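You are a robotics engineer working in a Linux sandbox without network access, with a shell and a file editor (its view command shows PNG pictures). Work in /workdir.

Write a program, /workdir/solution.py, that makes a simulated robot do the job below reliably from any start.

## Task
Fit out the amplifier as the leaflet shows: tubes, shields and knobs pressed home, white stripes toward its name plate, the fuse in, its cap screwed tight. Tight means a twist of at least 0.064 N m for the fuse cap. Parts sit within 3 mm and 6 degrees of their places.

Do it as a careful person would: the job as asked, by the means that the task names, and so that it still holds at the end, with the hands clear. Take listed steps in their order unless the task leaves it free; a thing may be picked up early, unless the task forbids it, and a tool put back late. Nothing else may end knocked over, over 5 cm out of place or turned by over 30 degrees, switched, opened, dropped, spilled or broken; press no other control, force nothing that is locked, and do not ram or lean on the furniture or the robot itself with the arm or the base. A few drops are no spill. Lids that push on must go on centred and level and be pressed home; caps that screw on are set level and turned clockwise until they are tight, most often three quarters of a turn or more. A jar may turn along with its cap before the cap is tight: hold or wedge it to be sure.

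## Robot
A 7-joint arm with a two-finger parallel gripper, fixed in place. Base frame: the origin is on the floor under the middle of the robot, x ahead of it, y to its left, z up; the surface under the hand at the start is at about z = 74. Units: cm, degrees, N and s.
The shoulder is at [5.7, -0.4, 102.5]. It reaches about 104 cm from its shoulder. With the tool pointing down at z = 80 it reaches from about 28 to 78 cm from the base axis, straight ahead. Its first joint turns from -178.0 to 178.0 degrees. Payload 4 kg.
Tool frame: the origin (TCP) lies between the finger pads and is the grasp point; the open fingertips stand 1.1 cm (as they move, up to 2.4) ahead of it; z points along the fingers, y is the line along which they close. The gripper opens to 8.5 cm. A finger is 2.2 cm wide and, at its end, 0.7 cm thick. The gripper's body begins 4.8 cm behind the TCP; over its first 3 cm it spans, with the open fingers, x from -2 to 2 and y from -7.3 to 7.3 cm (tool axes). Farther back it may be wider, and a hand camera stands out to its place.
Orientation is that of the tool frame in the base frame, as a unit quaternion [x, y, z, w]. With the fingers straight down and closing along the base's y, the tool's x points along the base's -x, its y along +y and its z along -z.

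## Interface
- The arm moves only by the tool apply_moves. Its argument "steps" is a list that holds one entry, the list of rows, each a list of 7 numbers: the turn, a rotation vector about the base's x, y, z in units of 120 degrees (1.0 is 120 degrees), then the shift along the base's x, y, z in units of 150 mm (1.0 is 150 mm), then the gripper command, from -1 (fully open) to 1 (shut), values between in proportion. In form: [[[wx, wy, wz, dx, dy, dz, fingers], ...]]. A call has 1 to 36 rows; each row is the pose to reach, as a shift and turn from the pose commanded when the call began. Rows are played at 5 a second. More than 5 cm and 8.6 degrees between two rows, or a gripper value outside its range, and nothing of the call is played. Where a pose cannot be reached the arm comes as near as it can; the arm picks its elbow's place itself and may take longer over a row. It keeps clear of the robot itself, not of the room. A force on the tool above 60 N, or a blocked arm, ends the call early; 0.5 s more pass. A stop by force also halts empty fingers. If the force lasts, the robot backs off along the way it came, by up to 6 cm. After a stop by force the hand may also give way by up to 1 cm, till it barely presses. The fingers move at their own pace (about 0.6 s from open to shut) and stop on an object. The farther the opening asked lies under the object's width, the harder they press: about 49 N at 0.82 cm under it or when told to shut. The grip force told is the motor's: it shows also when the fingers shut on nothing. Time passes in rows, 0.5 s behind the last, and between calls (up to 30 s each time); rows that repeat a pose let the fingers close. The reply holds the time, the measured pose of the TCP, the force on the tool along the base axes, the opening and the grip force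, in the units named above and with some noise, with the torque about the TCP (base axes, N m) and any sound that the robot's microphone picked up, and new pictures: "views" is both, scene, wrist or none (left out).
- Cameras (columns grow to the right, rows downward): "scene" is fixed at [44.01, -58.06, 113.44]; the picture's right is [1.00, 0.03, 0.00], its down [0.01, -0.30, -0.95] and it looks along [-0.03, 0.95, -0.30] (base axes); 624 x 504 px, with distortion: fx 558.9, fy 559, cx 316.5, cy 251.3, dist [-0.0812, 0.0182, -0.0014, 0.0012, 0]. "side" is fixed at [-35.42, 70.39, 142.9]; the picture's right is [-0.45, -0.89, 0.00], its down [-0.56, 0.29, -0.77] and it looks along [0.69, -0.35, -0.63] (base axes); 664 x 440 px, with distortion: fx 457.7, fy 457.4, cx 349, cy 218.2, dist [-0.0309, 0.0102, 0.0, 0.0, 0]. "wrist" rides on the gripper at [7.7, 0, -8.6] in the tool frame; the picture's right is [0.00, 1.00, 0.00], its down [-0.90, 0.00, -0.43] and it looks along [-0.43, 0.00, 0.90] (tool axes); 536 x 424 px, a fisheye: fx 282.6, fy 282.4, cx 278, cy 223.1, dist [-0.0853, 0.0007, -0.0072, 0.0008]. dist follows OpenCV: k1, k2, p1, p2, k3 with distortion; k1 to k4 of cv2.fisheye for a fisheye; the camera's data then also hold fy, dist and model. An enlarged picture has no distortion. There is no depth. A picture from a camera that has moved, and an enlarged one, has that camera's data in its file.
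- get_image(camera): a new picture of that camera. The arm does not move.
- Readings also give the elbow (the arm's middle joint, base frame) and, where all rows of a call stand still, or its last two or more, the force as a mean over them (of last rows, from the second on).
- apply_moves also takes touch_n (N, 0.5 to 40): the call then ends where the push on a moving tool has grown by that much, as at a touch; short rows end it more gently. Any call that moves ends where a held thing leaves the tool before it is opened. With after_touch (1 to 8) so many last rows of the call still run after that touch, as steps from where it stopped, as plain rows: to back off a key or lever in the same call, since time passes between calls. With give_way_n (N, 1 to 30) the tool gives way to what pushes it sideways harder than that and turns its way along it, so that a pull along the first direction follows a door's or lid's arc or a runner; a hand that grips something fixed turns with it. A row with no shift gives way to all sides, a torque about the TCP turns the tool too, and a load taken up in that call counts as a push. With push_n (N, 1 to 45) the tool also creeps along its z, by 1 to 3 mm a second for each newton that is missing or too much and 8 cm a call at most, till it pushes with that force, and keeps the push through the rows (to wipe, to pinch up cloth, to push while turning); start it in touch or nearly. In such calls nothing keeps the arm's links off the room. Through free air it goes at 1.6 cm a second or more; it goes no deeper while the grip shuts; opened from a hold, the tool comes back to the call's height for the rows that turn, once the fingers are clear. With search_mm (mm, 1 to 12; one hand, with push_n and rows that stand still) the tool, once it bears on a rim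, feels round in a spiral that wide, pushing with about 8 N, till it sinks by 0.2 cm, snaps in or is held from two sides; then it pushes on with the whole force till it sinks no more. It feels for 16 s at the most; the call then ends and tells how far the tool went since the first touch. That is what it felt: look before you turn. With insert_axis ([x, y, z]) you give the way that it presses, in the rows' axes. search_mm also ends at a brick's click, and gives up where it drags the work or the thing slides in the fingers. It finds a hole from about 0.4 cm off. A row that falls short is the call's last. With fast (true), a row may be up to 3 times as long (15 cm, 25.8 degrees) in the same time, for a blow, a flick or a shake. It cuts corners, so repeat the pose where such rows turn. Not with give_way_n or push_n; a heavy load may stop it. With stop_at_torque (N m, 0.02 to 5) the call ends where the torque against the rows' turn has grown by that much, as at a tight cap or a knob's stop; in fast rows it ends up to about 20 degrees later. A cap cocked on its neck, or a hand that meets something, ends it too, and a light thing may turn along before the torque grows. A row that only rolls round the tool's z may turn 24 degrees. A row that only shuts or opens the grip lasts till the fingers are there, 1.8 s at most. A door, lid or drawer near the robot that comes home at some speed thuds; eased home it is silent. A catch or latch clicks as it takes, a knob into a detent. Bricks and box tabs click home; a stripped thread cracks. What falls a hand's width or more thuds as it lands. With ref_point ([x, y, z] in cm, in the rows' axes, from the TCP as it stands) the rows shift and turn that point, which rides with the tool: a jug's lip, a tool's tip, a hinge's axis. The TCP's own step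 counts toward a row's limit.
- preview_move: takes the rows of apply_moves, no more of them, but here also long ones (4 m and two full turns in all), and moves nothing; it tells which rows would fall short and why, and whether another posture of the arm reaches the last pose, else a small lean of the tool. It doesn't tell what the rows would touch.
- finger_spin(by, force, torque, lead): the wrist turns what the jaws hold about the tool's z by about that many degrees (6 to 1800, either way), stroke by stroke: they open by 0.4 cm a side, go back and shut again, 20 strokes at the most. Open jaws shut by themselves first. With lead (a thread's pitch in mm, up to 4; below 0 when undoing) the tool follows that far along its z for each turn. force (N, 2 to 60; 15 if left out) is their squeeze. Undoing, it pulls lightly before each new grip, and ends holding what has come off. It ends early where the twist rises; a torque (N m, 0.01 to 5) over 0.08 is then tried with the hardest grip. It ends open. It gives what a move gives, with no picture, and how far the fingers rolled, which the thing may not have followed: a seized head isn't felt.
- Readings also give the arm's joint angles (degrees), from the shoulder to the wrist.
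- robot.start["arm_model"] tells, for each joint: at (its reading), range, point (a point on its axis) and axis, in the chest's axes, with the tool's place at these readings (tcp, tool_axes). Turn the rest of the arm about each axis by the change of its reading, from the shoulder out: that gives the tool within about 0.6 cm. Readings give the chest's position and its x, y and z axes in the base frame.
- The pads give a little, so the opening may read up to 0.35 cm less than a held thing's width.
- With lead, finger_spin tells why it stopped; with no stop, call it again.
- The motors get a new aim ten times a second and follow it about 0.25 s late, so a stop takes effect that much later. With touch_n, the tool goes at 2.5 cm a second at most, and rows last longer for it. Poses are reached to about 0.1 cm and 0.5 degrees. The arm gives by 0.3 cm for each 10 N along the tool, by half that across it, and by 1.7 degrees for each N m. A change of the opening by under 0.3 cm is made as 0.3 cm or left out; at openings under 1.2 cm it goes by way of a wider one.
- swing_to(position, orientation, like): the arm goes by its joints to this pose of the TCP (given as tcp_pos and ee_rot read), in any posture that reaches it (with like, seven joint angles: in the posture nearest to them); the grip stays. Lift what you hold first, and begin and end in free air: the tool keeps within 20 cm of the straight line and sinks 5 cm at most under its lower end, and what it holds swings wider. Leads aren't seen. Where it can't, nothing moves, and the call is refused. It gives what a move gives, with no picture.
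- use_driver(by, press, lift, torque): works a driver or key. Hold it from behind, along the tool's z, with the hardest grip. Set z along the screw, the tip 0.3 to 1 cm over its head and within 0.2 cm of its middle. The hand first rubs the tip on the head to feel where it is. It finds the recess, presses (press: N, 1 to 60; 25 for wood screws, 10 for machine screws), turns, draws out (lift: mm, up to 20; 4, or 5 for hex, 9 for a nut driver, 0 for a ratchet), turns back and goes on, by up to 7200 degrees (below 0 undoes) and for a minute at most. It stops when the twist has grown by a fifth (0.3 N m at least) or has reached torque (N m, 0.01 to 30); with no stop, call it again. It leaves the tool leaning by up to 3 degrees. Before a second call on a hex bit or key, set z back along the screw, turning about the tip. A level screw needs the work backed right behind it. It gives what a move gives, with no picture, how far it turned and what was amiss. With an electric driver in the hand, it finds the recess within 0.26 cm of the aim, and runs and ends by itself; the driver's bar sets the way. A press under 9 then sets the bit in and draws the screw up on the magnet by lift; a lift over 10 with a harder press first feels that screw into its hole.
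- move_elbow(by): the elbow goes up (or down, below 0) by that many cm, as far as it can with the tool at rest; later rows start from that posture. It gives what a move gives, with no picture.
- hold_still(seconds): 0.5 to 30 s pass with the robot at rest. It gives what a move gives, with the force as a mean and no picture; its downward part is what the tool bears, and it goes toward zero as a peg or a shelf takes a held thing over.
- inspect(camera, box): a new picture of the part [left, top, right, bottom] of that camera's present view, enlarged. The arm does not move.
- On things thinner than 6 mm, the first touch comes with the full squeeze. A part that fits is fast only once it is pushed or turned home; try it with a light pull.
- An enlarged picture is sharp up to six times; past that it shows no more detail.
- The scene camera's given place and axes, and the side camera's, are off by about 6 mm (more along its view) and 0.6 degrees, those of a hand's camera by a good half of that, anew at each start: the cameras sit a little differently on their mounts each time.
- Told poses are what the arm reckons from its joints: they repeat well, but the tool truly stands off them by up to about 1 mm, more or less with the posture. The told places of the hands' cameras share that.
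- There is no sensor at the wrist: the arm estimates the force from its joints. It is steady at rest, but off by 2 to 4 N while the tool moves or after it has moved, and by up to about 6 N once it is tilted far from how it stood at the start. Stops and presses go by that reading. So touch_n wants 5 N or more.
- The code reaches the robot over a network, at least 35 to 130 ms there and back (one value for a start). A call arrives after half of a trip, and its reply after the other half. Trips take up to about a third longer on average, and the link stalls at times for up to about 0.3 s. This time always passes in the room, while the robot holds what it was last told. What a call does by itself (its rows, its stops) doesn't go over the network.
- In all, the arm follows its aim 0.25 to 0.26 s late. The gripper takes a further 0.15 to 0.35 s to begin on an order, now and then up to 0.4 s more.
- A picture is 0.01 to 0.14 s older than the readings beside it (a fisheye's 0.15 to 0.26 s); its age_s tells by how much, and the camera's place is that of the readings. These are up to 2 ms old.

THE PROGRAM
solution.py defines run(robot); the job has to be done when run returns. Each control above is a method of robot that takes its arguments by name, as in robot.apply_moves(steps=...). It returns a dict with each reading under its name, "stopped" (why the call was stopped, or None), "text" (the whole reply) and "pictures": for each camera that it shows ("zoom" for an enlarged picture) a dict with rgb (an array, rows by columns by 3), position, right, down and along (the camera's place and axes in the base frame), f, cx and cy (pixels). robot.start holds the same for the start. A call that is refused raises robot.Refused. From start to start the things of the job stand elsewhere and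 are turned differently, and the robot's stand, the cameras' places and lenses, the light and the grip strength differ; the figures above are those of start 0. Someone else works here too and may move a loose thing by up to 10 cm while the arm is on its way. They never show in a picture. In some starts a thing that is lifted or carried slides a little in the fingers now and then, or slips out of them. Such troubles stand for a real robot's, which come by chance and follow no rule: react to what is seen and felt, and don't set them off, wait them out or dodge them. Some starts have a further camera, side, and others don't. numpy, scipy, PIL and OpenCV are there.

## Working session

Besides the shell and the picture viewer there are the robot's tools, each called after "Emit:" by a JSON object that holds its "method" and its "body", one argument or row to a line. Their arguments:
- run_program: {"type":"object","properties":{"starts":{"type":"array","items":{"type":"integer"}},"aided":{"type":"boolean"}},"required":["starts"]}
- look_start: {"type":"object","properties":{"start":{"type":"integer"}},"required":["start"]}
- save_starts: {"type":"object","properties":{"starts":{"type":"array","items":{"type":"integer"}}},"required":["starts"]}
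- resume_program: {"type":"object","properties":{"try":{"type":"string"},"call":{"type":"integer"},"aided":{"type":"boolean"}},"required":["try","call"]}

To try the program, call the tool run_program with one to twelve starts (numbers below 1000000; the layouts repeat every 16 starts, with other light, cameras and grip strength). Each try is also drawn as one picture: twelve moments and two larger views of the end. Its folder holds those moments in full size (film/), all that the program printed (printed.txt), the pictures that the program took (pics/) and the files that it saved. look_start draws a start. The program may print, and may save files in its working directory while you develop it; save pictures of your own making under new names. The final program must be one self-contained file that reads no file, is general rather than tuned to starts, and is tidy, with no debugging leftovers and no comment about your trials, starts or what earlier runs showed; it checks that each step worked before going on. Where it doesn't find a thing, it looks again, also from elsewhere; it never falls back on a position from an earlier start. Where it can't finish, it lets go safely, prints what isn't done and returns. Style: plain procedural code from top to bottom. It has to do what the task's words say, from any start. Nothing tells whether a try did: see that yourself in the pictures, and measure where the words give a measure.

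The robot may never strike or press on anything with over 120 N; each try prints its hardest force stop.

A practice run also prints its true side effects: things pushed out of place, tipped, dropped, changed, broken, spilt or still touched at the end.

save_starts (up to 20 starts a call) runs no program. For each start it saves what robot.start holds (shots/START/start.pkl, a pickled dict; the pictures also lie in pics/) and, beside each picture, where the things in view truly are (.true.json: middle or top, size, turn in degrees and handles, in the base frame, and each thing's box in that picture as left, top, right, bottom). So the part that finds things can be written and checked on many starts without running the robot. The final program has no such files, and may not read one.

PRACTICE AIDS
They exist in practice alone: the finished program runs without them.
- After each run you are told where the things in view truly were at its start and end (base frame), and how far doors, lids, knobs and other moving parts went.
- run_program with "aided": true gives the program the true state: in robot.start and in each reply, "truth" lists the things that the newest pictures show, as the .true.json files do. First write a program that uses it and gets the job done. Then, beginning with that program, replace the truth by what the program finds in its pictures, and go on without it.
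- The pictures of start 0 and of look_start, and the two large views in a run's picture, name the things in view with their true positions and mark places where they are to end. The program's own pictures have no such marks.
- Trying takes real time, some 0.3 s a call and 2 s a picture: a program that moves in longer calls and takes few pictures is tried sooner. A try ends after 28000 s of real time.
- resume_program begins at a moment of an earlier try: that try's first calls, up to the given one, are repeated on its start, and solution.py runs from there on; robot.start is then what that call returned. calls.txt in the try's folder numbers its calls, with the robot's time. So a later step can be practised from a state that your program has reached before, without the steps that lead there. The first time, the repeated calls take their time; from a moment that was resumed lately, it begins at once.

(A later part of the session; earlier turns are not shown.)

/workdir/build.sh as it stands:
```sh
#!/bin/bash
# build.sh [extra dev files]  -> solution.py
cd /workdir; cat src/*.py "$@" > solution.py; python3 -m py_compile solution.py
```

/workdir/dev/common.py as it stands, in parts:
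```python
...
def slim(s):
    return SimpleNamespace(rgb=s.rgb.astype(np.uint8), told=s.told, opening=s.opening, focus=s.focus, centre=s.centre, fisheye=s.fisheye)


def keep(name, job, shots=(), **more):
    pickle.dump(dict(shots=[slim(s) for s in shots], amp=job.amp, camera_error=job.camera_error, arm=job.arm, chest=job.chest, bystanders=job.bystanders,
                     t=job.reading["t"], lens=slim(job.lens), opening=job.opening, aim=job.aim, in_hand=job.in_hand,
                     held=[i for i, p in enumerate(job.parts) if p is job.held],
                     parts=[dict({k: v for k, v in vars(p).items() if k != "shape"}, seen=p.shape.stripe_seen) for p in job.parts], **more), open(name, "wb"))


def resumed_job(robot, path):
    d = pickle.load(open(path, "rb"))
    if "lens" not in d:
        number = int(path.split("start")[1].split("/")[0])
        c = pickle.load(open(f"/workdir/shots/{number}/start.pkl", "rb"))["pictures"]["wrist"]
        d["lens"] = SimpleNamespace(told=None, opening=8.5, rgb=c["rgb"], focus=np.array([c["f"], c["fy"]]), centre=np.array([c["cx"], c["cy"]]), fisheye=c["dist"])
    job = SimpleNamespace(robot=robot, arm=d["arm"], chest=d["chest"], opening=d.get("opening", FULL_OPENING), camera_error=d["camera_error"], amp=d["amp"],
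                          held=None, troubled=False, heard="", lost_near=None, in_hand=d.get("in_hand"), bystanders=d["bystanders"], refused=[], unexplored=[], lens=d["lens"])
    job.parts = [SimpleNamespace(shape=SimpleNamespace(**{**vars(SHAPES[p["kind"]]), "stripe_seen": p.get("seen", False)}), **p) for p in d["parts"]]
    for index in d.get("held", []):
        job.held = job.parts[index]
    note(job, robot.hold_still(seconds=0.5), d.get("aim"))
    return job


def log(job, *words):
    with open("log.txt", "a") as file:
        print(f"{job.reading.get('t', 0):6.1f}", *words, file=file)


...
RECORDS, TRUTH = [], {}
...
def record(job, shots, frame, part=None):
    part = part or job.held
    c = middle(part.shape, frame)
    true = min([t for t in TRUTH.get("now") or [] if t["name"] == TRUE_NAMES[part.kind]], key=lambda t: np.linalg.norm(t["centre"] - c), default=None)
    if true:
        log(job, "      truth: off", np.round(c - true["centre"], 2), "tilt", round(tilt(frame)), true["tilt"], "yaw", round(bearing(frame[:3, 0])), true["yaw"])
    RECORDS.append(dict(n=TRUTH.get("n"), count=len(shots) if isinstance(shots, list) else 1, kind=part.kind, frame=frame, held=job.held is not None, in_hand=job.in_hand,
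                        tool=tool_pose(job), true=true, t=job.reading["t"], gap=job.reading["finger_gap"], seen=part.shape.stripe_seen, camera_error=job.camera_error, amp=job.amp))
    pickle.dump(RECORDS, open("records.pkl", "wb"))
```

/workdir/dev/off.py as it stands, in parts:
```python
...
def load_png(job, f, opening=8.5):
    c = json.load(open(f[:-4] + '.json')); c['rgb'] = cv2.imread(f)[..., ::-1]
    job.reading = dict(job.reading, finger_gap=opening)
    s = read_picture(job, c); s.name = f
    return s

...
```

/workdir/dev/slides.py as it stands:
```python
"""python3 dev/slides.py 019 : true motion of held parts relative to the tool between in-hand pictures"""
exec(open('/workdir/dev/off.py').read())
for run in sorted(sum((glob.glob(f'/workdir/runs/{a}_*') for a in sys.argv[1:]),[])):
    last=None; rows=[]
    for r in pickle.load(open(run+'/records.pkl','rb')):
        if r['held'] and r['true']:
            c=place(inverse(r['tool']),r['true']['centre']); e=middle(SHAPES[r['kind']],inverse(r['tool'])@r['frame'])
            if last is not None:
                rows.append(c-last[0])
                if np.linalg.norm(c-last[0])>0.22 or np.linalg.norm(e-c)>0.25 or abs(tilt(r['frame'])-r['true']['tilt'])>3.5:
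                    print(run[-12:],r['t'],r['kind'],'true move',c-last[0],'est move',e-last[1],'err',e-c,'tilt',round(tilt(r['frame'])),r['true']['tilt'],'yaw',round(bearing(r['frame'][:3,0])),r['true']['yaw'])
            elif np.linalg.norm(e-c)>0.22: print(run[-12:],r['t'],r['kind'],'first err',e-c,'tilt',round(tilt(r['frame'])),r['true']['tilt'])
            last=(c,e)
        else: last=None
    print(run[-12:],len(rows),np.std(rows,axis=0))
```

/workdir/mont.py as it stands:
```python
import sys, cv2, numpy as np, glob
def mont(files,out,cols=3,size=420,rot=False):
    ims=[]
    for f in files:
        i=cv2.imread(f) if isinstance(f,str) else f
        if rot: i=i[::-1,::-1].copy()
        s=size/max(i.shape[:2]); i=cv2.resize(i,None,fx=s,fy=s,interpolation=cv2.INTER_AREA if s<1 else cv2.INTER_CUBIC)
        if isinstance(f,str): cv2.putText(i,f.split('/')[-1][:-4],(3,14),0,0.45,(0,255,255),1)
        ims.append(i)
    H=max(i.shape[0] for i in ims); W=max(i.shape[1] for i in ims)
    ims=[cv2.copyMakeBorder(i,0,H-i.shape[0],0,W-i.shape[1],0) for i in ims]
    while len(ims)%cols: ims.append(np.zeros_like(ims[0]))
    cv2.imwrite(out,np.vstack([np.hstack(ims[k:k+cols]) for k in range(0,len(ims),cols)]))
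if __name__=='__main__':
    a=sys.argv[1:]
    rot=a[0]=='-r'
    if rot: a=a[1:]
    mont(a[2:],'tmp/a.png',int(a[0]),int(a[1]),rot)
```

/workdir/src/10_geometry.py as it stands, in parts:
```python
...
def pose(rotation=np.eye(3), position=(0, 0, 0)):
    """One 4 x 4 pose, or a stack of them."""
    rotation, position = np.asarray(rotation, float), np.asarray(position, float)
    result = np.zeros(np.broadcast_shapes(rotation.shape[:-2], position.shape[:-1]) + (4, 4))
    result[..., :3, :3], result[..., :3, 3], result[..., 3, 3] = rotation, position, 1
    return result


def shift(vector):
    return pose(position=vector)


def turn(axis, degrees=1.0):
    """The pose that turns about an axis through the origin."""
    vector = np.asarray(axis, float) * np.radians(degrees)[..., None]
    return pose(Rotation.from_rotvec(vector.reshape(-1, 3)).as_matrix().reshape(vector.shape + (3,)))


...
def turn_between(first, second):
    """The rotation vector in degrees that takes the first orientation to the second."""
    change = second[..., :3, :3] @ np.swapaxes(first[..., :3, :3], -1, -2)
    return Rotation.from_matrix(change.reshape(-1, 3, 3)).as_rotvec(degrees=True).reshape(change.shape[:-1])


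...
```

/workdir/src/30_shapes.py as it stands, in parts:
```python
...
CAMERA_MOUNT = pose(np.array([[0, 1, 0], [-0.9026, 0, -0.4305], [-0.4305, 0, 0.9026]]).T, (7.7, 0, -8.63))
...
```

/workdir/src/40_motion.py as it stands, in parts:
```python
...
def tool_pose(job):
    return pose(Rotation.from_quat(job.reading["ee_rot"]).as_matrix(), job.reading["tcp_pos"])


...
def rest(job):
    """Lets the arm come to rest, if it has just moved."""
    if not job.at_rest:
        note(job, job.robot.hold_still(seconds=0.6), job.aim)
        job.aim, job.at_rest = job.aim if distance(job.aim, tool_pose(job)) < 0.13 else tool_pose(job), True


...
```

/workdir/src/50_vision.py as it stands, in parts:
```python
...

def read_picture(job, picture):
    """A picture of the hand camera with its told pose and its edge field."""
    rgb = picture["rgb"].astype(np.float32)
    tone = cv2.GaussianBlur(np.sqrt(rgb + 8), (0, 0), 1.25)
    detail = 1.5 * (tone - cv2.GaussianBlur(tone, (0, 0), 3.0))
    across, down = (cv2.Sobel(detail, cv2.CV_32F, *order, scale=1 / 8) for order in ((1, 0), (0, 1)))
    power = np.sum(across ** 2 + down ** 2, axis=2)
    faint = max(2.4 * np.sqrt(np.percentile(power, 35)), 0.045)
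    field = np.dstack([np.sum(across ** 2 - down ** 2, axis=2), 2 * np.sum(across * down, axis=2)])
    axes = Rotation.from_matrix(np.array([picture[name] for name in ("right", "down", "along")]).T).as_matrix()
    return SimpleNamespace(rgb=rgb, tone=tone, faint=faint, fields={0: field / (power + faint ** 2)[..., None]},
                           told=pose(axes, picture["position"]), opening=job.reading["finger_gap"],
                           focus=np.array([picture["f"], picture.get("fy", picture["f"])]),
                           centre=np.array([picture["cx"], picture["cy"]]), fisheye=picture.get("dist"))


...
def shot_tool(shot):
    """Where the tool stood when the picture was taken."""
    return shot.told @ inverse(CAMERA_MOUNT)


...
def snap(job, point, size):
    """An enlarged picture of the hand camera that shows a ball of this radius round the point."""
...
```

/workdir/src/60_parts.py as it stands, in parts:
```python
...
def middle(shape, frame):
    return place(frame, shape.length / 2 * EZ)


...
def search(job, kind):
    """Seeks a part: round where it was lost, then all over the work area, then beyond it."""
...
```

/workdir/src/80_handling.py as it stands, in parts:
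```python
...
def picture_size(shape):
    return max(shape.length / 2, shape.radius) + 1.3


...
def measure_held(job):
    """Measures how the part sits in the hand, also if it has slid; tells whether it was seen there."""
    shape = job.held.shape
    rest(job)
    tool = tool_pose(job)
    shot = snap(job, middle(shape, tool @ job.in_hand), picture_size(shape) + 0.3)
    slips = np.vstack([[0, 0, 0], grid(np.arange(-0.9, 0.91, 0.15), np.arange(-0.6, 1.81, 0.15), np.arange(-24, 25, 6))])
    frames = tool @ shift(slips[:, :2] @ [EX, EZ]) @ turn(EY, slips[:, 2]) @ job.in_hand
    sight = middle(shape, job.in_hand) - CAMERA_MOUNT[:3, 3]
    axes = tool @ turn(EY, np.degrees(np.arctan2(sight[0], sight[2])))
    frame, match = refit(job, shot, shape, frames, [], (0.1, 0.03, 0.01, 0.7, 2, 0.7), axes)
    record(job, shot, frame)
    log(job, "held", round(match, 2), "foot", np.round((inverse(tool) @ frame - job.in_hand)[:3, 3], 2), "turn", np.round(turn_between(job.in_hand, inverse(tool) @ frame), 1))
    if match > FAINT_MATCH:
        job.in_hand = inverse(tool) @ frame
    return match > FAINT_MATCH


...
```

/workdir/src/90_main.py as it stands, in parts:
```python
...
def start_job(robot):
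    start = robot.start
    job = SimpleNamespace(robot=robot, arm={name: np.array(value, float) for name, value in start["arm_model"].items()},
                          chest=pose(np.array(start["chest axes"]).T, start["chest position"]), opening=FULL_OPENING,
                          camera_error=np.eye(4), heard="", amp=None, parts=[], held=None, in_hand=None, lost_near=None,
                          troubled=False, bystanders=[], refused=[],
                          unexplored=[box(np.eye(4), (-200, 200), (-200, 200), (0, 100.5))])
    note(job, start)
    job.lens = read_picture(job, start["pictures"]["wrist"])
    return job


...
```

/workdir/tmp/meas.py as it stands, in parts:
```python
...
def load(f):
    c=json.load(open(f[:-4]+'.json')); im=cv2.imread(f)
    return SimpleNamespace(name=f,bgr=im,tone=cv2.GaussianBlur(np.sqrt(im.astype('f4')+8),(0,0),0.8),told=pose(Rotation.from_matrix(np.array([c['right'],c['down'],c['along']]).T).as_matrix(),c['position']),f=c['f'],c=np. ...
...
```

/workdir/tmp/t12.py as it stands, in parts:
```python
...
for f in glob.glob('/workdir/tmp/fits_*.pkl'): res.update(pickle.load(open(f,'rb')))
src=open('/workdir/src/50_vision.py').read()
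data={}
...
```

View /workdir/tmp/a.png

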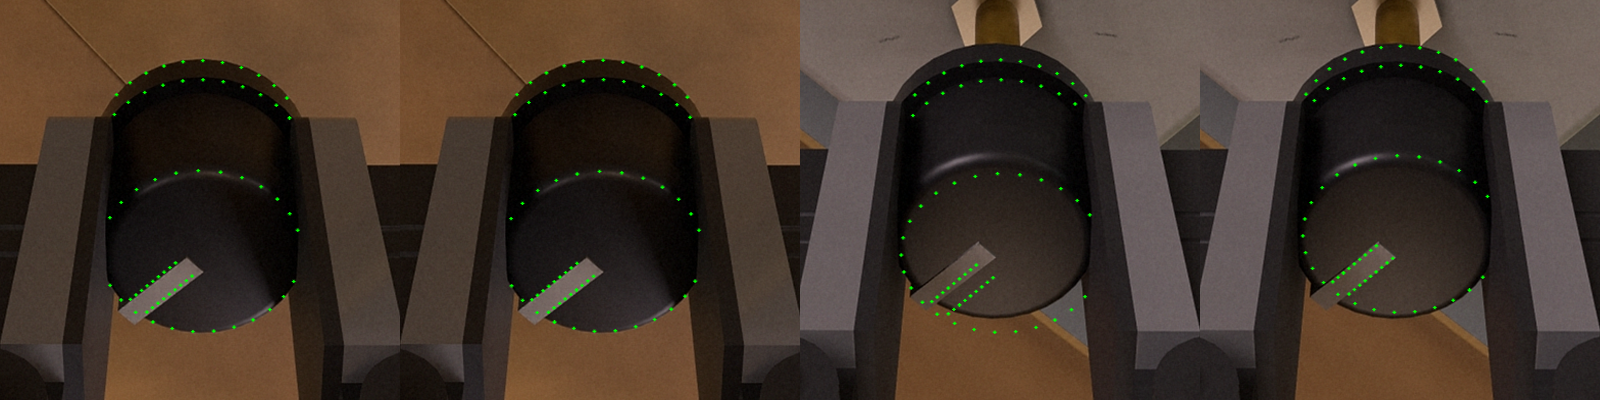

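```bash
cd /workdir && cat > tmp/k4.py <<'E'
exec(open('/workdir/dev/off.py').read())
np.set_printoptions(precision=3)
for run in sorted(glob.glob('runs/019_*')):
    fs=sorted(glob.glob(f'{run}/pics/*zoom.json'), key=lambda f:int(f.split('/')[-1].split('_')[0]))
    D=[];T=[];A=[];P=[]
    for r in pickle.load(open(run+'/records.pkl','rb')):
        c=json.load(open(fs[r['n']-1])); cam=pose(np.array([c['right'],c['down'],c['along']]).T,c['position'])
        e=r['tool']@CAMERA_MOUNT; D.append((cam-e)[:3,3]); T.append(r['tool'][:3,:3].T@D[-1]); A.append(turn_between(e,cam)); P.append(r['tool'][:3,3])
    print(run,'base',np.mean(D,0),np.std(D,0),'tool',np.mean(T,0),np.std(T,0),'rot',np.mean(A,0),np.std(A,0))
    if '16' in run:
        for d,t,p in list(zip(D,T,P))[::4]: print('   ',np.round(p),d,t)
print(c)
E
python3 tmp/k4.py
```

```text
runs/019_start16 base [-0.024  0.085  0.006] [0.019 0.022 0.018] tool [-0.013 -0.016  0.001] [0.065 0.056 0.034] rot [-0.037  0.023 -0.021] [0.045 0.039 0.044]
    [12. 59. 86.] [-0.011  0.081  0.034] [ 0.014  0.081 -0.034]
    [-1. 56. 88.] [-0.048  0.066 -0.004] [-0.002 -0.078  0.024]
    [14. 49. 91.] [0.024 0.08  0.031] [ 0.027  0.076 -0.039]
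    [ 5. 43. 90.] [-0.055  0.112  0.043] [-0.117 -0.061 -0.013]
    [24. 48. 88.] [-0.027  0.11  -0.001] [0.083 0.057 0.053]
    [18. 44. 85.] [-0.022  0.068 -0.014] [ 0.032 -0.064  0.014]
    [23. 50. 82.] [-0.044  0.075 -0.008] [-0.    -0.087  0.008]
    [43. 27. 87.] [-0.023  0.112  0.015] [-0.022 -0.112 -0.014]
    [60. -3. 81.] [-0.029  0.128  0.033] [-0.065  0.036 -0.113]
    [42. -4. 85.] [-0.033  0.058 -0.001] [-0.033 -0.054  0.02 ]
    [60. -4. 83.] [-0.019  0.054 -0.009] [ 0.052 -0.022  0.009]
    [69. 24. 81.] [-0.039  0.065 -0.001] [ 0.027 -0.071  0.   ]
    [52.  6. 81.] [-0.035  0.072 -0.019] [ 0.056 -0.033  0.05 ]
    [51.  8. 82.] [-0.025  0.115 -0.019] [-0.112  0.035  0.019]
    [28. 38. 89.] [-0.033  0.09  -0.001] [-0.008 -0.095  0.   ]
    [54.  7. 80.] [-0.041  0.114  0.025] [-0.084 -0.077  0.048]
    [59. -5. 79.] [ 0.01   0.092 -0.018] [0.023 0.029 0.086]
    [50. 14. 85.] [-0.03   0.115 -0.021] [-0.088 -0.068  0.047]
    [65. 25. 84.] [-0.041  0.104  0.004] [-0.091 -0.061  0.023]
runs/019_start18 base [ 0.04  -0.069  0.005] [0.019 0.018 0.017] tool [-0.046  0.009 -0.007] [0.043 0.052 0.024] rot [-0.015 -0.013 -0.046] [0.042 0.048 0.057]
runs/019_start20 base [0.03  0.045 0.   ] [0.019 0.021 0.018] tool [0.001 0.006 0.003] [0.044 0.039 0.024] rot [0.024 0.022 0.114] [0.047 0.044 0.047]
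runs/019_start22 base [-0.028  0.081  0.005] [0.024 0.02  0.016] tool [-0.033 -0.011  0.001] [0.054 0.064 0.021] rot [-0.048  0.032  0.046] [0.045 0.048 0.047]
{'position': [36.28, -21.73, 95.2], 'right': [-0.9618, -0.2737, -0.0069], 'down': [-0.2497, 0.8668, 0.4316], 'along': [-0.1121, 0.4168, -0.902], 'f': 1203.8, 'cx': 272.7, 'cy': 40.1, 'age_s': 0.178}
```

```bash
cd /workdir && cat > dev/edit.py <<'E'
def sub(f, a, b):
    f = '/workdir/' + f if not f.startswith('/') else f
    s = open(f).read(); assert s.count(a) == 1, (f, s.count(a), a); open(f, 'w').write(s.replace(a, b))
E
python3 - <<'E'
exec(open('dev/edit.py').read())
sub('src/50_vision.py','''def read_picture(job, picture):
''','''def told_pose(job, picture):
    """The hand camera's pose as the picture tells it, less its mean offset from what the tool's readings give."""
    axes = Rotation.from_matrix(np.array([picture[name] for name in ("right", "down", "along")]).T).as_matrix()
    told, expected = pose(axes, picture["position"]), tool_pose(job) @ CAMERA_MOUNT
    job.offsets.append([*(expected - told)[:3, 3], *turn_between(told, expected)])
    offset = np.mean(job.offsets, axis=0)
    return shift(told[:3, 3] + offset[:3]) @ turn(offset[3:]) @ pose(axes)


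def read_picture(job, picture):
''')
sub('src/50_vision.py','''    axes = Rotation.from_matrix(np.array([picture[name] for name in ("right", "down", "along")]).T).as_matrix()
    return SimpleNamespace(rgb''','''    return SimpleNamespace(rgb''')
sub('src/50_vision.py','told=pose(axes, picture["position"]), opening','told=told_pose(job, picture), opening')
sub('src/90_main.py','troubled=False, bystanders=[], refused=[],','troubled=False, bystanders=[], refused=[], offsets=[],')
sub('src/80_handling.py','''    tool = tool_pose(job)
    shot = snap(job, middle(shape, tool @ job.in_hand), picture_size(shape) + 0.3)
''','''    shot = snap(job, middle(shape, tool_pose(job) @ job.in_hand), picture_size(shape) + 0.3)
    tool = shot_tool(shot)
''')
sub('src/80_handling.py','''    shape = job.held.shape
    rest(job)
    shot''','''    shape = job.held.shape
    shot''')
sub('dev/common.py','t=job.reading["t"], lens=slim','offsets=job.offsets, t=job.reading["t"], lens=slim')
sub('dev/common.py','refused=[], unexplored=[], lens','refused=[], offsets=d.get("offsets", []), unexplored=[], lens')
sub('dev/common.py','''    RECORDS.append(dict(n=''','''    RECORDS.append(dict(offset=np.mean(job.offsets, axis=0), n=''')
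s=open('dev/off.py').read()
s+='''

def told_pose(job, picture):
    axes = Rotation.from_matrix(np.array([picture[name] for name in ("right", "down", "along")]).T).as_matrix()
    offset = getattr(job, 'offset', np.zeros(6))
    return shift(np.array(picture["position"]) + offset[:3]) @ turn(offset[3:]) @ pose(axes)

def pictures_of(run):
    return sorted(glob.glob(f'{run}/pics/*zoom.png'), key=lambda f: int(f.split('/')[-1].split('_')[0]))

def rec_shots(job, run, r):
    job.offset = r.get('offset', np.zeros(6))
    return [load_png(job, f, r['gap']) for f in pictures_of(run)[r['n'] - r['count']:r['n']]]

def keep(*a, **k): pass
'''
open('dev/off.py','w').write(s)
E
cat > dev/brief.py <<'E'
"""python3 dev/brief.py 021 : the lines of the logs that matter"""
import sys, glob, re
for run in sorted(sum((glob.glob(f'/workdir/runs/{a}*') for a in sys.argv[1:]), []), key=lambda r: int(r.split('start')[1])):
    print('##', run.split('/')[-1]); step = ''
    for line in open(run + '/log.txt'):
        w = line.split()
        if '=====' in line: step = ' '.join(w[2:5])
        low = w[1] in ('held', 'located', 'check') and float(next(x for x in w[2:] if re.fullmatch(r'-?[\d.]+', x))) < {'held': 0.22, 'located': 0.42, 'check': 0.3}[w[1]]
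        low |= w[1] == 'last' and float(w[3]) < 0.33
        low |= w[1] == 'found' and float(next(x for x in w[2:] if re.fullmatch(r'-?[\d.]+', x))) < 0.42
        if low or re.search(r'TROUBLE|secure|short|search_mm|on top|met |text|thud|crack|slid', line):
            print(f'[{step}]', re.sub(r'stopped in row \d+: |; the commanded.*| T \[.*?\]', '', line.strip())[:170])
E
./build.sh dev/common.py
```

```text
(no output)
```

Emit:
{"method": "run_program", "body": {
  "starts": [17,19,21,23,24,25,27,30],
  "aided": true
}}

```text
start 17: the program ran to its end; ended at 1529 s after 792 calls; force stops 0; side effects: none; picture: runs/021_start17/film.png
truly, at the start (base frame, cm): glass fuse middle [47.0, 15.2, 76.8], turned -45.0 degrees; rectifier tube middle [0.6, 77.2, 75.6], turned -42.0 degrees; black power tube middle [2.5, 59.8, 80.6], turned -45.0 degrees; black power tube middle [13.1, 70.4, 80.6], turned -45.0 degrees; small glass tube middle [7.4, 54.8, 78.7], turned -45.0 degrees; tube shield middle [43.3, 23.0, 76.6], turned -180.0 degrees; small glass tube middle [12.7, 60.1, 78.7], turned -45.0 degrees; tube shield middle [51.3, 25.0, 76.6], turned 104.0 degrees; small glass tube middle [18.0, 65.4, 78.7], turned -45.0 degrees; tube shield middle [50.8, 44.5, 75.4], turned 140.0 degrees; control knob middle [42.6, 14.6, 76.1], turned 40.0 degrees; control knob middle [57.3, 31.0, 76.1], turned 138.0 degrees; fuse cap middle [46.7, 6.6, 75.7], turned -43.0 degrees; amplifier chassis middle [30.1, 42.8, 81.2], turned -45.0 degrees; amplifier board middle [30.1, 42.8, 75.3], turned -45.0 degrees
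truly, at the end (base frame, cm): rectifier tube middle [30.3, 50.4, 84.5], turned -47.0 degrees; black power tube middle [37.6, 43.0, 85.4], turned -46.0 degrees; black power tube middle [34.0, 46.7, 85.4], turned -44.0 degrees; small glass tube middle [28.8, 41.5, 83.2], turned 0.0 degrees; tube shield middle [24.9, 45.4, 83.4], turned 28.0 degrees; small glass tube middle [24.9, 45.4, 83.2], turned -166.0 degrees; tube shield middle [32.7, 37.6, 83.4], turned -131.0 degrees; small glass tube middle [32.7, 37.6, 83.2], turned -45.0 degrees; tube shield middle [28.8, 41.5, 83.4], turned -168.0 degrees; control knob middle [29.9, 32.8, 81.4], turned -45.0 degrees; control knob middle [34.5, 28.2, 81.4], turned -45.0 degrees; fuse cap middle [17.7, 48.1, 82.3], turned -174.0 degrees; amplifier chassis middle [30.1, 42.8, 81.2], turned -45.0 degrees; amplifier board middle [30.1, 42.8, 75.3], turned -45.0 degrees
Setback: the shield does not show under the hand.
Setback: the shield is not where it was.
The amplifier is fitted out.

start 19: the program ran to its end; ended at 1593 s after 870 calls; force stops 0; side effects: none; picture: runs/021_start19/film.png
truly, at the start (base frame, cm): rectifier tube middle [4.5, 75.1, 75.6], turned -114.0 degrees; black power tube middle [6.5, 48.5, 76.8], turned -120.0 degrees; black power tube middle [13.1, 70.4, 80.6], turned -45.0 degrees; small glass tube middle [7.4, 54.8, 78.7], turned -45.0 degrees; tube shield middle [26.0, 28.6, 76.6], turned 29.0 degrees; small glass tube middle [12.7, 60.1, 78.7], turned -45.0 degrees; tube shield middle [44.4, 10.4, 76.6], turned 136.0 degrees; small glass tube middle [18.0, 65.4, 78.7], turned -45.0 degrees; tube shield middle [54.5, 34.7, 76.6], turned 40.0 degrees;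 control knob middle [37.5, 15.6, 76.1], turned -65.0 degrees; control knob middle [60.0, 37.6, 74.9], turned -120.0 degrees; fuse cap middle [30.5, 23.2, 76.3], turned -37.0 degrees; amplifier chassis middle [30.1, 42.8, 81.2], turned -45.0 degrees
truly, at the end (base frame, cm): rectifier tube middle [30.3, 50.4, 84.5], turned -45.0 degrees; black power tube middle [37.6, 43.0, 85.4], turned -45.0 degrees; black power tube middle [34.0, 46.7, 85.4], turned -45.0 degrees; small glass tube middle [28.8, 41.5, 83.2], turned 52.0 degrees; tube shield middle [24.9, 45.4, 83.4], turned 139.0 degrees; small glass tube middle [24.9, 45.4, 83.2], turned -120.0 degrees; tube shield middle [32.7, 37.6, 83.4], turned -165.0 degrees; small glass tube middle [32.7, 37.6, 83.2], turned -53.0 degrees; tube shield middle [28.8, 41.5, 83.4], turned 170.0 degrees; control knob middle [29.9, 32.8, 81.4], turned -46.0 degrees; control knob middle [34.5, 28.2, 81.4], turned -45.0 degrees; fuse cap middle [17.7, 48.1, 82.3], turned -150.0 degrees; amplifier chassis middle [30.1, 42.8, 81.2], turned -45.0 degrees; amplifier board middle [30.1, 42.8, 75.3], turned -45.0 degrees
Setback: the rectifier does not show under the hand.
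Setback: the rectifier is not where it was.
The amplifier is fitted out.

start 21: the program ran to its end; ended at 1689 s after 954 calls; force stops 0; side effects: none; picture: runs/021_start21/film.png
truly, at the start (base frame, cm): glass fuse middle [44.0, -22.5, 76.8], turned -90.0 degrees; rectifier tube middle [58.2, 49.6, 75.6], turned 89.0 degrees; black power tube middle [37.8, 25.6, 76.8], turned -164.0 degrees; black power tube middle [59.0, 40.5, 80.6], turned -90.0 degrees; small glass tube middle [44.0, 33.5, 78.7], turned -90.0 degrees; tube shield middle [51.3, -16.5, 76.6], turned -54.0 degrees; small glass tube middle [51.5, 33.5, 78.7], turned -90.0 degrees; tube shield middle [38.3, -15.2, 76.6], turned 121.0 degrees; small glass tube middle [59.0, 33.5, 78.7], turned -90.0 degrees; tube shield middle [64.1, -12.3, 76.6], turned 21.0 degrees; control knob middle [42.0, -29.7, 75.1], turned -8.0 degrees; control knob middle [64.1, -22.0, 76.1], turned 10.0 degrees; fuse cap middle [39.5, -22.6, 76.3], turned -123.0 degrees; amplifier chassis middle [51.5, 9.0, 81.2], turned -90.0 degrees; amplifier board middle [51.5, 9.0, 75.3], turned -90.0 degrees
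truly, at the end (base frame, cm): rectifier tube middle [57.0, 14.2, 84.5], turned -90.0 degrees; black power tube middle [57.0, 3.8, 85.4], turned -91.0 degrees; black power tube middle [57.0, 9.0, 85.4], turned -91.0 degrees; small glass tube middle [49.7, 9.0, 83.2], turned -75.0 degrees; tube shield middle [49.7, 9.0, 83.4], turned 147.0 degrees; small glass tube middle [49.7, 14.5, 83.2], turned 180.0 degrees; tube shield middle [49.7, 14.5, 83.4], turned -14.0 degrees; small glass tube middle [49.7, 3.5, 83.2], turned -180.0 degrees; tube shield middle [49.7, 3.5, 83.4], turned -60.0 degrees; control knob middle [44.3, -4.5, 81.4], turned -90.0 degrees; control knob middle [44.3, 2.0, 81.4], turned -90.0 degrees; fuse cap middle [46.5, 21.5, 82.3], turned 144.0 degrees; amplifier chassis middle [51.5, 9.0, 81.2], turned -90.0 degrees; amplifier board middle [51.5, 9.0, 75.3], turned -90.0 degrees; amplifier leaflet middle [81.6, 7.5, 87.3], turned -97.0 degrees
The amplifier is fitted out.

start 23: the program ran to its end; ended at 1622 s after 866 calls; force stops 0; side effects: none; picture: runs/021_start23/film.png
truly, at the start (base frame, cm): glass fuse middle [4.6, -57.6, 76.8], turned -135.0 degrees; rectifier tube middle [65.9, -19.3, 75.6], turned -159.0 degrees; black power tube middle [57.9, 4.3, 75.6], turned -123.0 degrees; black power tube middle [59.8, -23.7, 80.6], turned -135.0 degrees; small glass tube middle [44.2, -18.0, 78.7], turned -135.0 degrees; tube shield middle [13.6, -39.7, 76.6], turned -24.0 degrees; small glass tube middle [49.5, -23.3, 78.7], turned -135.0 degrees; tube shield middle [14.4, -54.4, 76.6], turned 102.0 degrees; small glass tube middle [54.8, -28.6, 78.7], turned -135.0 degrees; tube shield middle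 [33.4, -59.1, 76.6], turned 27.0 degrees; control knob middle [1.4, -53.2, 76.1], turned 38.0 degrees; control knob middle [22.4, -76.3, 74.9], turned -114.0 degrees; fuse cap middle [2.1, -46.1, 75.5], turned 139.0 degrees
truly, at the end (base frame, cm): rectifier tube middle [39.7, -40.9, 84.5], turned -136.0 degrees; black power tube middle [32.4, -48.3, 85.4], turned -134.0 degrees; black power tube middle [36.1, -44.6, 85.4], turned -134.0 degrees; small glass tube middle [34.8, -35.5, 83.2], turned -165.0 degrees; tube shield middle [34.8, -35.5, 83.4], turned -134.0 degrees; small glass tube middle [30.9, -39.4, 83.2], turned 90.0 degrees; tube shield middle [30.9, -39.4, 83.4], turned -105.0 degrees; small glass tube middle [27.0, -43.3, 83.2], turned 150.0 degrees; tube shield middle [27.0, -43.3, 83.4], turned 122.0 degrees; control knob middle [22.1, -40.6, 81.4], turned -135.0 degrees; control knob middle [17.5, -45.2, 81.4], turned -135.0 degrees; fuse cap middle [37.5, -28.3, 82.3], turned 152.0 degrees; amplifier chassis middle [32.2, -40.7, 81.2], turned -135.0 degrees; amplifier board middle [32.2, -40.7, 75.3], turned -135.0 degrees
Setback: the hand met something on its way down to the shield.
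Setback: the shield is not where it was.
The amplifier is fitted out.

start 24: the program ran to its end; ended at 1522 s after 816 calls; force stops 0; side effects: none; picture: runs/021_start24/film.png
truly, at the start (base frame, cm): glass fuse middle [47.0, 15.2, 76.8], turned -45.0 degrees; rectifier tube middle [5.4, 74.4, 75.6], turned 14.0 degrees; black power tube middle [-0.4, 53.8, 76.8], turned 37.0 degrees; black power tube middle [13.1, 70.4, 80.6], turned -45.0 degrees; small glass tube middle [7.4, 54.8, 78.7], turned -45.0 degrees; tube shield middle [33.9, 19.8, 76.6], turned -29.0 degrees; small glass tube middle [12.7, 60.1, 78.7], turned -45.0 degrees; tube shield middle [38.6, 17.7, 76.6], turned -137.0 degrees; small glass tube middle [18.0, 65.4, 78.7], turned -45.0 degrees; tube shield middle [41.0, 59.9, 75.4], turned 107.0 degrees; control knob middle [47.3, 10.4, 76.1], turned 60.0 degrees; control knob middle [58.2, 31.6, 76.1], turned -19.0 degrees; fuse cap middle [39.6, 8.1, 75.1], turned -140.0 degrees; amplifier chassis middle [30.1, 42.8, 81.2], turned -45.0 degrees; amplifier board middle [30.1, 42.8, 75.3], turned -45.0 degrees
truly, at the end (base frame, cm): rectifier tube middle [30.3, 50.4, 84.5], turned -44.0 degrees; black power tube middle [37.6, 43.0, 85.4], turned -45.0 degrees; black power tube middle [34.0, 46.7, 85.4], turned -45.0 degrees; small glass tube middle [28.8, 41.5, 83.2], turned 15.0 degrees; tube shield middle [28.8, 41.5, 83.4], turned -165.0 degrees; small glass tube middle [24.9, 45.4, 83.2], turned -75.0 degrees; tube shield middle [24.9, 45.4, 83.4], turned 90.0 degrees; small glass tube middle [32.7, 37.7, 83.2], turned 30.0 degrees; tube shield middle [32.7, 37.7, 83.4], turned 165.0 degrees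; control knob middle [29.9, 32.8, 81.4], turned -45.0 degrees; control knob middle [34.5, 28.2, 81.4], turned -45.0 degrees; fuse cap middle [17.7, 48.1, 82.3], turned 83.0 degrees; amplifier chassis middle [30.1, 42.8, 81.2], turned -45.0 degrees; amplifier board middle [30.1, 42.8, 75.3], turned -45.0 degrees
Setback: the fuse cap does not show under the hand.
Setback: the fuse cap is not where it was.
The amplifier is fitted out.

start 25: the program ran to its end; ended at 1499 s after 776 calls; force stops 0; side effects: none; picture: runs/021_start25/film.png
truly, at the start (base frame, cm): glass fuse middle [39.0, -32.5, 76.8], turned -90.0 degrees; rectifier tube middle [53.1, 38.2, 75.6], turned -86.0 degrees; black power tube middle [33.6, 24.7, 76.8], turned -177.0 degrees; black power tube middle [54.0, 30.5, 80.6], turned -90.0 degrees; small glass tube middle [39.0, 23.5, 78.7], turned -90.0 degrees; tube shield middle [32.7, 3.9, 76.6], turned -20.0 degrees; small glass tube middle [46.5, 23.5, 78.7], turned -90.0 degrees; tube shield middle [36.9, -22.4, 76.6], turned -168.0 degrees; small glass tube middle [54.0, 23.5, 78.7], turned -90.0 degrees; tube shield middle [64.5, -10.1, 75.4], turned -126.0 degrees; control knob middle [43.8, -31.5, 76.1], turned -134.0 degrees; control knob middle [54.1, -28.8, 76.1], turned 104.0 degrees; fuse cap middle [29.7, -30.9, 75.5], turned 178.0 degrees; amplifier chassis middle [46.5, -1.0, 81.2], turned -90.0 degrees; amplifier board middle [46.5, -1.0, 75.3], turned -90.0 degrees
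truly, at the end (base frame, cm): rectifier tube middle [52.0, 4.2, 84.5], turned -91.0 degrees; black power tube middle [52.0, -6.2, 85.4], turned -90.0 degrees; black power tube middle [52.0, -1.0, 85.4], turned -89.0 degrees; small glass tube middle [44.7, 4.5, 83.2], turned -165.0 degrees; tube shield middle [44.7, 4.5, 83.4], turned -109.0 degrees; small glass tube middle [44.7, -1.0, 83.2], turned 75.0 degrees; tube shield middle [44.7, -1.0, 83.4], turned 2.0 degrees; small glass tube middle [44.7, -6.5, 83.2], turned -135.0 degrees; tube shield middle [44.7, -6.5, 83.4], turned 57.0 degrees; control knob middle [39.3, -14.5, 81.4], turned -91.0 degrees; control knob middle [39.3, -8.0, 81.4], turned -90.0 degrees; fuse cap middle [41.5, 11.5, 82.3], turned 166.0 degrees; amplifier chassis middle [46.5, -1.0, 81.2], turned -90.0 degrees; amplifier board middle [46.5, -1.0, 75.3], turned -90.0 degrees
The amplifier is fitted out.

start 27: the program ran to its end; ended at 1424 s after 749 calls; force stops 0; side effects: none; picture: runs/021_start27/film.png
truly, at the start (base frame, cm): glass fuse middle [39.0, -27.5, 76.8], turned -90.0 degrees; rectifier tube middle [46.7, 43.8, 75.6], turned -74.0 degrees; black power tube middle [33.0, 30.8, 76.8], turned 0.0 degrees; black power tube middle [54.0, 35.5, 80.6], turned -90.0 degrees; small glass tube middle [39.0, 28.5, 78.7], turned -90.0 degrees; tube shield middle [32.7, -12.7, 76.6], turned 146.0 degrees; small glass tube middle [46.5, 28.5, 78.7], turned -90.0 degrees; tube shield middle [48.0, -22.1, 76.6], turned -62.0 degrees; small glass tube middle [54.0, 28.5, 78.7], turned -90.0 degrees; tube shield middle [55.7, -17.0, 76.6], turned 153.0 degrees; control knob middle [38.0, -31.4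, 76.1], turned -100.0 degrees; control knob middle [65.5, -20.5, 74.9], turned -73.0 degrees; fuse cap middle [48.9, -31.7, 76.3], turned -81.0 degrees
truly, at the end (base frame, cm): rectifier tube middle [52.0, 9.2, 84.5], turned -89.0 degrees; black power tube middle [52.0, -1.2, 85.4], turned -90.0 degrees; black power tube middle [52.0, 4.0, 85.4], turned -90.0 degrees; small glass tube middle [44.7, 9.5, 83.2], turned -165.0 degrees; tube shield middle [44.7, 9.5, 83.4], turned -15.0 degrees; small glass tube middle [44.7, 4.0, 83.2], turned -45.0 degrees; tube shield middle [44.7, 4.0, 83.4], turned 150.0 degrees; small glass tube middle [44.7, -1.5, 83.2], turned 120.0 degrees; tube shield middle [44.7, -1.5, 83.4], turned -60.0 degrees; control knob middle [39.3, -9.5, 81.4], turned -90.0 degrees; control knob middle [39.3, -3.0, 81.4], turned -90.0 degrees; fuse cap middle [41.5, 16.5, 82.3], turned 152.0 degrees; amplifier chassis middle [46.5, 4.0, 81.2], turned -90.0 degrees; amplifier board middle [46.5, 4.0, 75.3], turned -90.0 degrees
Setback: the shield does not show under the hand.
Setback: the shield is not where it was.
The amplifier is fitted out.

start 30: the program ran to its end; ended at 1521 s after 801 calls; force stops 0; side effects: none; picture: runs/021_start30/film.png
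truly, at the start (base frame, cm): glass fuse middle [54.1, 15.2, 76.8], turned -45.0 degrees; rectifier tube middle [11.6, 80.5, 75.6], turned 157.0 degrees; black power tube middle [-4.8, 65.9, 75.6], turned -28.0 degrees; black power tube middle [20.2, 70.4, 80.6], turned -45.0 degrees; small glass tube middle [14.5, 54.8, 78.7], turned -45.0 degrees; tube shield middle [52.9, 10.3, 76.6], turned 25.0 degrees; small glass tube middle [19.8, 60.1, 78.7], turned -45.0 degrees; tube shield middle [56.7, 25.7, 76.6], turned 57.0 degrees; small glass tube middle [25.1, 65.4, 78.7], turned -45.0 degrees; tube shield middle [65.3, 33.2, 76.6], turned 22.0 degrees; control knob middle [36.3, 24.7, 76.1], turned -142.0 degrees; control knob middle [59.2, 40.2, 76.1], turned -30.0 degrees; fuse cap middle [48.0, 25.1, 76.3], turned -84.0 degrees; amplifier chassis middle [37.1, 42.8, 81.2], turned -45.0 degrees; amplifier board middle [37.1, 42.8, 75.3], turned -45.0 degrees
truly, at the end (base frame, cm): rectifier tube middle [37.3, 50.4, 84.5], turned -45.0 degrees; black power tube middle [44.7, 43.0, 85.4], turned -46.0 degrees; black power tube middle [41.0, 46.7, 85.4], turned -45.0 degrees; small glass tube middle [35.9, 41.5, 83.2], turned -60.0 degrees; tube shield middle [39.7, 37.6, 83.4], turned 15.0 degrees; small glass tube middle [32.0, 45.4, 83.2], turned -90.0 degrees; tube shield middle [32.0, 45.4, 83.4], turned 107.0 degrees; small glass tube middle [39.7, 37.6, 83.2], turned -105.0 degrees; tube shield middle [35.9, 41.5, 83.4], turned 12.0 degrees; control knob middle [37.0, 32.8, 81.4], turned -45.0 degrees; control knob middle [41.6, 28.2, 81.4], turned -45.0 degrees; fuse cap middle [24.7, 48.1, 82.3], turned -162.0 degrees; amplifier chassis middle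 [37.1, 42.8, 81.2], turned -45.0 degrees; amplifier board middle [37.1, 42.8, 75.3], turned -45.0 degrees
The amplifier is fitted out.
```

```bash
cd /workdir && mkdir -p tmp/src_021 && cp src/*.py tmp/src_021/ && ls -l --time-style=full-iso runs/021_start*/log.txt | awk '{print $7}' | sort | tail -1; python3 dev/brief.py 021; python3 dev/slides.py 021
```

```text
23:16:07.858639149
## 021_start17
[rectifier (-5.2, 5.5,] 305.8 located rectifier 0.4 0.33
[shield (-5.5, -1.8,] 697.1 located shield 0.17 0.07
[shield (-5.5, -1.8,] 799.6 on top  F [-0.5, -0.9, 3.8] gap 0.0 stop: the force on the tool changed by as much as was asked
[shield (0.0, -1.8,] 868.8 located shield 0.28 0.12
[shield (5.5, -1.8,] 985.6 located shield 0.32 0.05
[shield (5.5, -1.8,] 994.5 last look -0.02 [0.02 0.01 0.  ] [-0.  -0.   0.1]
[shield (5.5, -1.8,] 994.5 TROUBLE the shield does not show under the hand
[shield (5.5, -1.8,] 1006.6 located shield 0.01 0.09
[shield (5.5, -1.8,] 1006.6 TROUBLE the shield is not where it was
## 021_start19
[rectifier (-5.2, 5.5,] 207.8 last look -0.34 [ 0.   -0.11  0.  ] [ 0.   0.  -0.5]
[rectifier (-5.2, 5.5,] 207.8 TROUBLE the rectifier does not show under the hand
[rectifier (-5.2, 5.5,] 224.5 located rectifier -0.36 0.17
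[rectifier (-5.2, 5.5,] 224.5 TROUBLE the rectifier is not where it was
[rectifier (-5.2, 5.5,] 303.7 located rectifier 0.3 0.28
[power tube (5.2,] 641.2 nudged {'search_mm': 5} [5.36, 5.44, 80.73] F [1.4, 3.3, 10.1] gap 3.12 stop: None ['the tool went since the first touch: [0.03, -0.25, -0.04]']
[power tube (5.2,] 644.6 short 0.38 [ 0.4 -0.8  0.3] chest axes: [[1.0, 0.0, 0.0], [0.0, 1.0, 0.0], [0.0, 0.0, 1.0]]
[shield (-5.5, -1.8,] 850.0 located shield 0.06 0.15
[fuse (-12.45, -5.0,] 1209.0 short 10.44 [  6.6 -16.9 105.2] chest axes: [[1.0, 0.0, 0.0], [0.0, 1.0, 0.0], [0.0, 0.0, 1.0]]
## 021_start21
[shield (-5.5, -1.8,] 663.3 located shield 0.2 0.34
[shield (0.0, -1.8,] 780.0 located shield 0.31 0.1
[shield (5.5, -1.8,] 892.6 located shield 0.3 0.07
## 021_start23
[secure shield 0.19999999999999996] 167.3 ===== secure shield 0.19999999999999996
[secure shield 0.19999999999999996] 194.4 met  F [0.3, -2.6, 4.6] gap 4.0 stop: the force on the tool changed by as much as was asked
[secure shield 0.19999999999999996] 194.4 TROUBLE the hand met something on its way down to the shield
[rectifier (-5.2, 5.5,] 263.4 text ["joints allow a turn about the tool's z of: [170.0, -260.0]", 'the tool went since the first touch: [0.18, -0.01, -0.93]', 'chest position: [0.01, 0.0, 102.46
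[rectifier (-5.2, 5.5,] 263.4 nudged {'search_mm': 5} [-31.54, -7.35, 75.67] F [-0.1, -2.3, 3.5] gap 3.2 stop: it sank and bears again, or is held from two sides
[power tube (5.2,] 446.7 text ["joints allow a turn about the tool's z of: [310.0, -170.0]", 'the tool went since the first touch: [0.27, 0.32, -1.03]', 'chest position: [0.01, 0.0, 102.46]
[power tube (5.2,] 446.7 nudged {'search_mm': 5} [-31.75, -7.4, 75.62] F [-1.3, -1.5, 0.9] gap 3.2 stop: it sank and bears again, or is held from two sides
[shield (-5.5, -1.8,] 683.8 located shield -0.09 0.13
[shield (0.0, -1.8,] 849.0 located shield 0.4 0.16
[shield (0.0, -1.8,] 953.1 nudged {'search_mm': 5} [-0.03, -1.86, 80.23] F [7.2, -3.6, 7.5] gap 2.81 stop: None ['the tool went since the first touch: [-0.13, 0.1, 0.0]']
[shield (5.5, -1.8,] 981.2 located shield -0.08 0.1
[shield (5.5, -1.8,] 981.2 TROUBLE the shield is not where it was
[shield (5.5, -1.8,] 1050.1 located shield 0.25 0.12
[shield (5.5, -1.8,] 1091.8 located shield -0.08 0.21
[shield (5.5, -1.8,] 1173.2 text ["joints allow a turn about the tool's z of: [200.0, -250.0]", 'the tool went since the first touch: [0.01, 0.05, -0.73]', 'chest position: [0.01, 0.0, 102.46
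[shield (5.5, -1.8,] 1173.2 nudged {'search_mm': 5} [5.4, -1.78, 80.32] F [0.0, 0.3, 2.3] gap 2.88 stop: it sank and bears again, or is held from two sides
[shield (5.5, -1.8,] 1190.0 on top  F [-2.2, -0.3, 2.5] gap 0.0 stop: the force on the tool changed by as much as was asked
## 021_start24
[power tube (5.2,] 463.8 located power tube 0.35 0.33
[shield (5.5, -1.8,] 993.6 located shield 0.27 0.14
[fuse cap (-12.45,] 1146.6 last look -0.38 [-0.02  0.   -0.  ] [0.  0.  0.1]
[fuse cap (-12.45,] 1146.6 TROUBLE the fuse cap does not show under the hand
[fuse cap (-12.45,] 1157.8 located fuse cap -0.39 0.17
[fuse cap (-12.45,] 1157.8 TROUBLE the fuse cap is not where it was
## 021_start25
[secure shield 0.5] 167.4 ===== secure shield 0.5
[power tube (5.2,] 468.5 located power tube 0.22 0.15
[power tube (5.2,] 487.5 last look 0.32 [ 0.05  0.06 -0.  ] [-0.  -0.  -0.2]
[power tube (5.2,] 509.0 held 0.17 foot [-0.01 -0.01 -0.05] turn [ 0.1  0.4 -0.1]
[shield (-5.5, -1.8,] 771.4 on top  F [-0.1, -0.4, -0.5] gap 0.0 stop: the force on the tool changed by as much as was asked
[shield (5.5, -1.8,] 968.7 located shield 0.08 0.23
## 021_start27
[secure shield 0.4999999999999999] 181.1 ===== secure shield 0.4999999999999999
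[power tube (5.2,] 464.6 located power tube 0.26 0.06
[shield (0.0, -1.8,] 788.2 located shield 0.29 0.2
[shield (0.0, -1.8,] 800.5 last look 0.02 [-0.03  0.02  0.  ] [0.  0.  0.3]
[shield (0.0, -1.8,] 800.5 TROUBLE the shield does not show under the hand
[shield (0.0, -1.8,] 815.7 located shield 0.02 0.14
[shield (0.0, -1.8,] 815.7 TROUBLE the shield is not where it was
[shield (0.0, -1.8,] 827.3 located shield 0.31 0.07
[fuse cap (-12.45,] 1104.8 located fuse cap 0.24 0.18
## 021_start30
[rectifier (-5.2, 5.5,] 242.5 text ["joints allow a turn about the tool's z of: [310.0, -110.0]", 'the tool went since the first touch: [-0.2, 0.26, -0.88]', 'chest position: [-0.0, -0.0, 102.47
[rectifier (-5.2, 5.5,] 242.5 nudged {'search_mm': 5} [-31.7, -7.36, 75.95] F [1.3, -0.7, 0.3] gap 3.2 stop: it sank and bears again, or is held from two sides
[power tube (5.2,] 433.3 text ["joints allow a turn about the tool's z of: [320.0, -30.0]", 'the tool went since the first touch: [0.3, -0.28, -0.99]', 'chest position: [-0.0, -0.0, 102.47]
[power tube (5.2,] 433.3 nudged {'search_mm': 5} [-31.31, -7.34, 75.74] F [0.4, 2.0, -2.1] gap 3.16 stop: it sank and bears again, or is held from two sides
[shield (0.0, -1.8,] 764.2 located shield 0.05 0.22
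[shield (0.0, -1.8,] 814.6 located shield 0.4 0.15
[shield (5.5, -1.8,] 943.6 located shield 0.27 0.28
[fuse cap (-12.45,] 1145.6 located fuse cap -0.0 0.06
[knob (13.5, -7.2,] 1430.6 last look 0.31 [ 0.06  0.03 -0.  ] [-0.   0.   0.3]
/021_start17 21 [0.04 0.05 0.04]
/021_start19 615.6 power tube true move [0.04 0.11 0.27] est move [0.13 0.02 0.07] err [ 0.1  -0.02 -0.24] tilt 1 0 yaw -45 -45.0
/021_start19 646.5 power tube true move [ 0.03 -0.02  0.08] est move [ 0.02 -0.02 -0.03] err [ 0.05  0.05 -0.26] tilt 0 1 yaw -45 -45.0
/021_start19 1257.5 fuse cap true move [-0.07  0.12 -0.26] est move [-0.09  0.04 -0.09] err [-0.06 -0.02  0.22] tilt 90 90 yaw 20 -161.0
/021_start19 1554.5 knob first err [-0.13  0.1   0.15] tilt 0 0
/021_start19 25 [0.07 0.06 0.09]
/021_start21 20 [0.05 0.05 0.05]
/021_start23 724.9 shield true move [-0.11  0.24  0.05] est move [ 0.02  0.04 -0.01] err [ 0.05 -0.09 -0.07] tilt 90 90 yaw 42 -138.0
/021_start23 23 [0.09 0.09 0.04]
/021_start24 279.5 rectifier true move [0.24 0.11 0.  ] est move [-0.02 -0.02 -0.03] err [-0.09 -0.1  -0.12] tilt 1 1 yaw -71 -75.0
/021_start24 488.2 power tube first err [ 0.2  -0.04 -0.22] tilt 89 90
/021_start24 505.7 power tube true move [ 0.26  0.03 -0.02] est move [ 0.01 -0.01 -0.02] err [-0.05 -0.08 -0.22] tilt 0 1 yaw -79 -102.0
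/021_start24 557.6 power tube true move [0.08 0.21 0.07] est move [-0.    0.06  0.01] err [-0.17  0.01  0.06] tilt 0 0 yaw -45 -45.0
/021_start24 22 [0.1  0.09 0.05]
/021_start25 22 [0.05 0.04 0.04]
/021_start27 20 [0.04 0.04 0.05]
/021_start30 217.9 rectifier first err [ 0.09 -0.08 -0.23] tilt 90 90
/021_start30 228.3 rectifier true move [-0.08 -0.1  -0.04] est move [0.02 0.02 0.01] err [ 0.19  0.04 -0.18] tilt 0 0 yaw -111 151.0
/021_start30 1448.5 knob true move [-0.07 -0.03 -0.05] est move [-0.   -0.02 -0.04] err [-0.04 -0.02  0.07] tilt 0 6 yaw -159 -147.0
/021_start30 22 [0.06 0.07 0.04]
```

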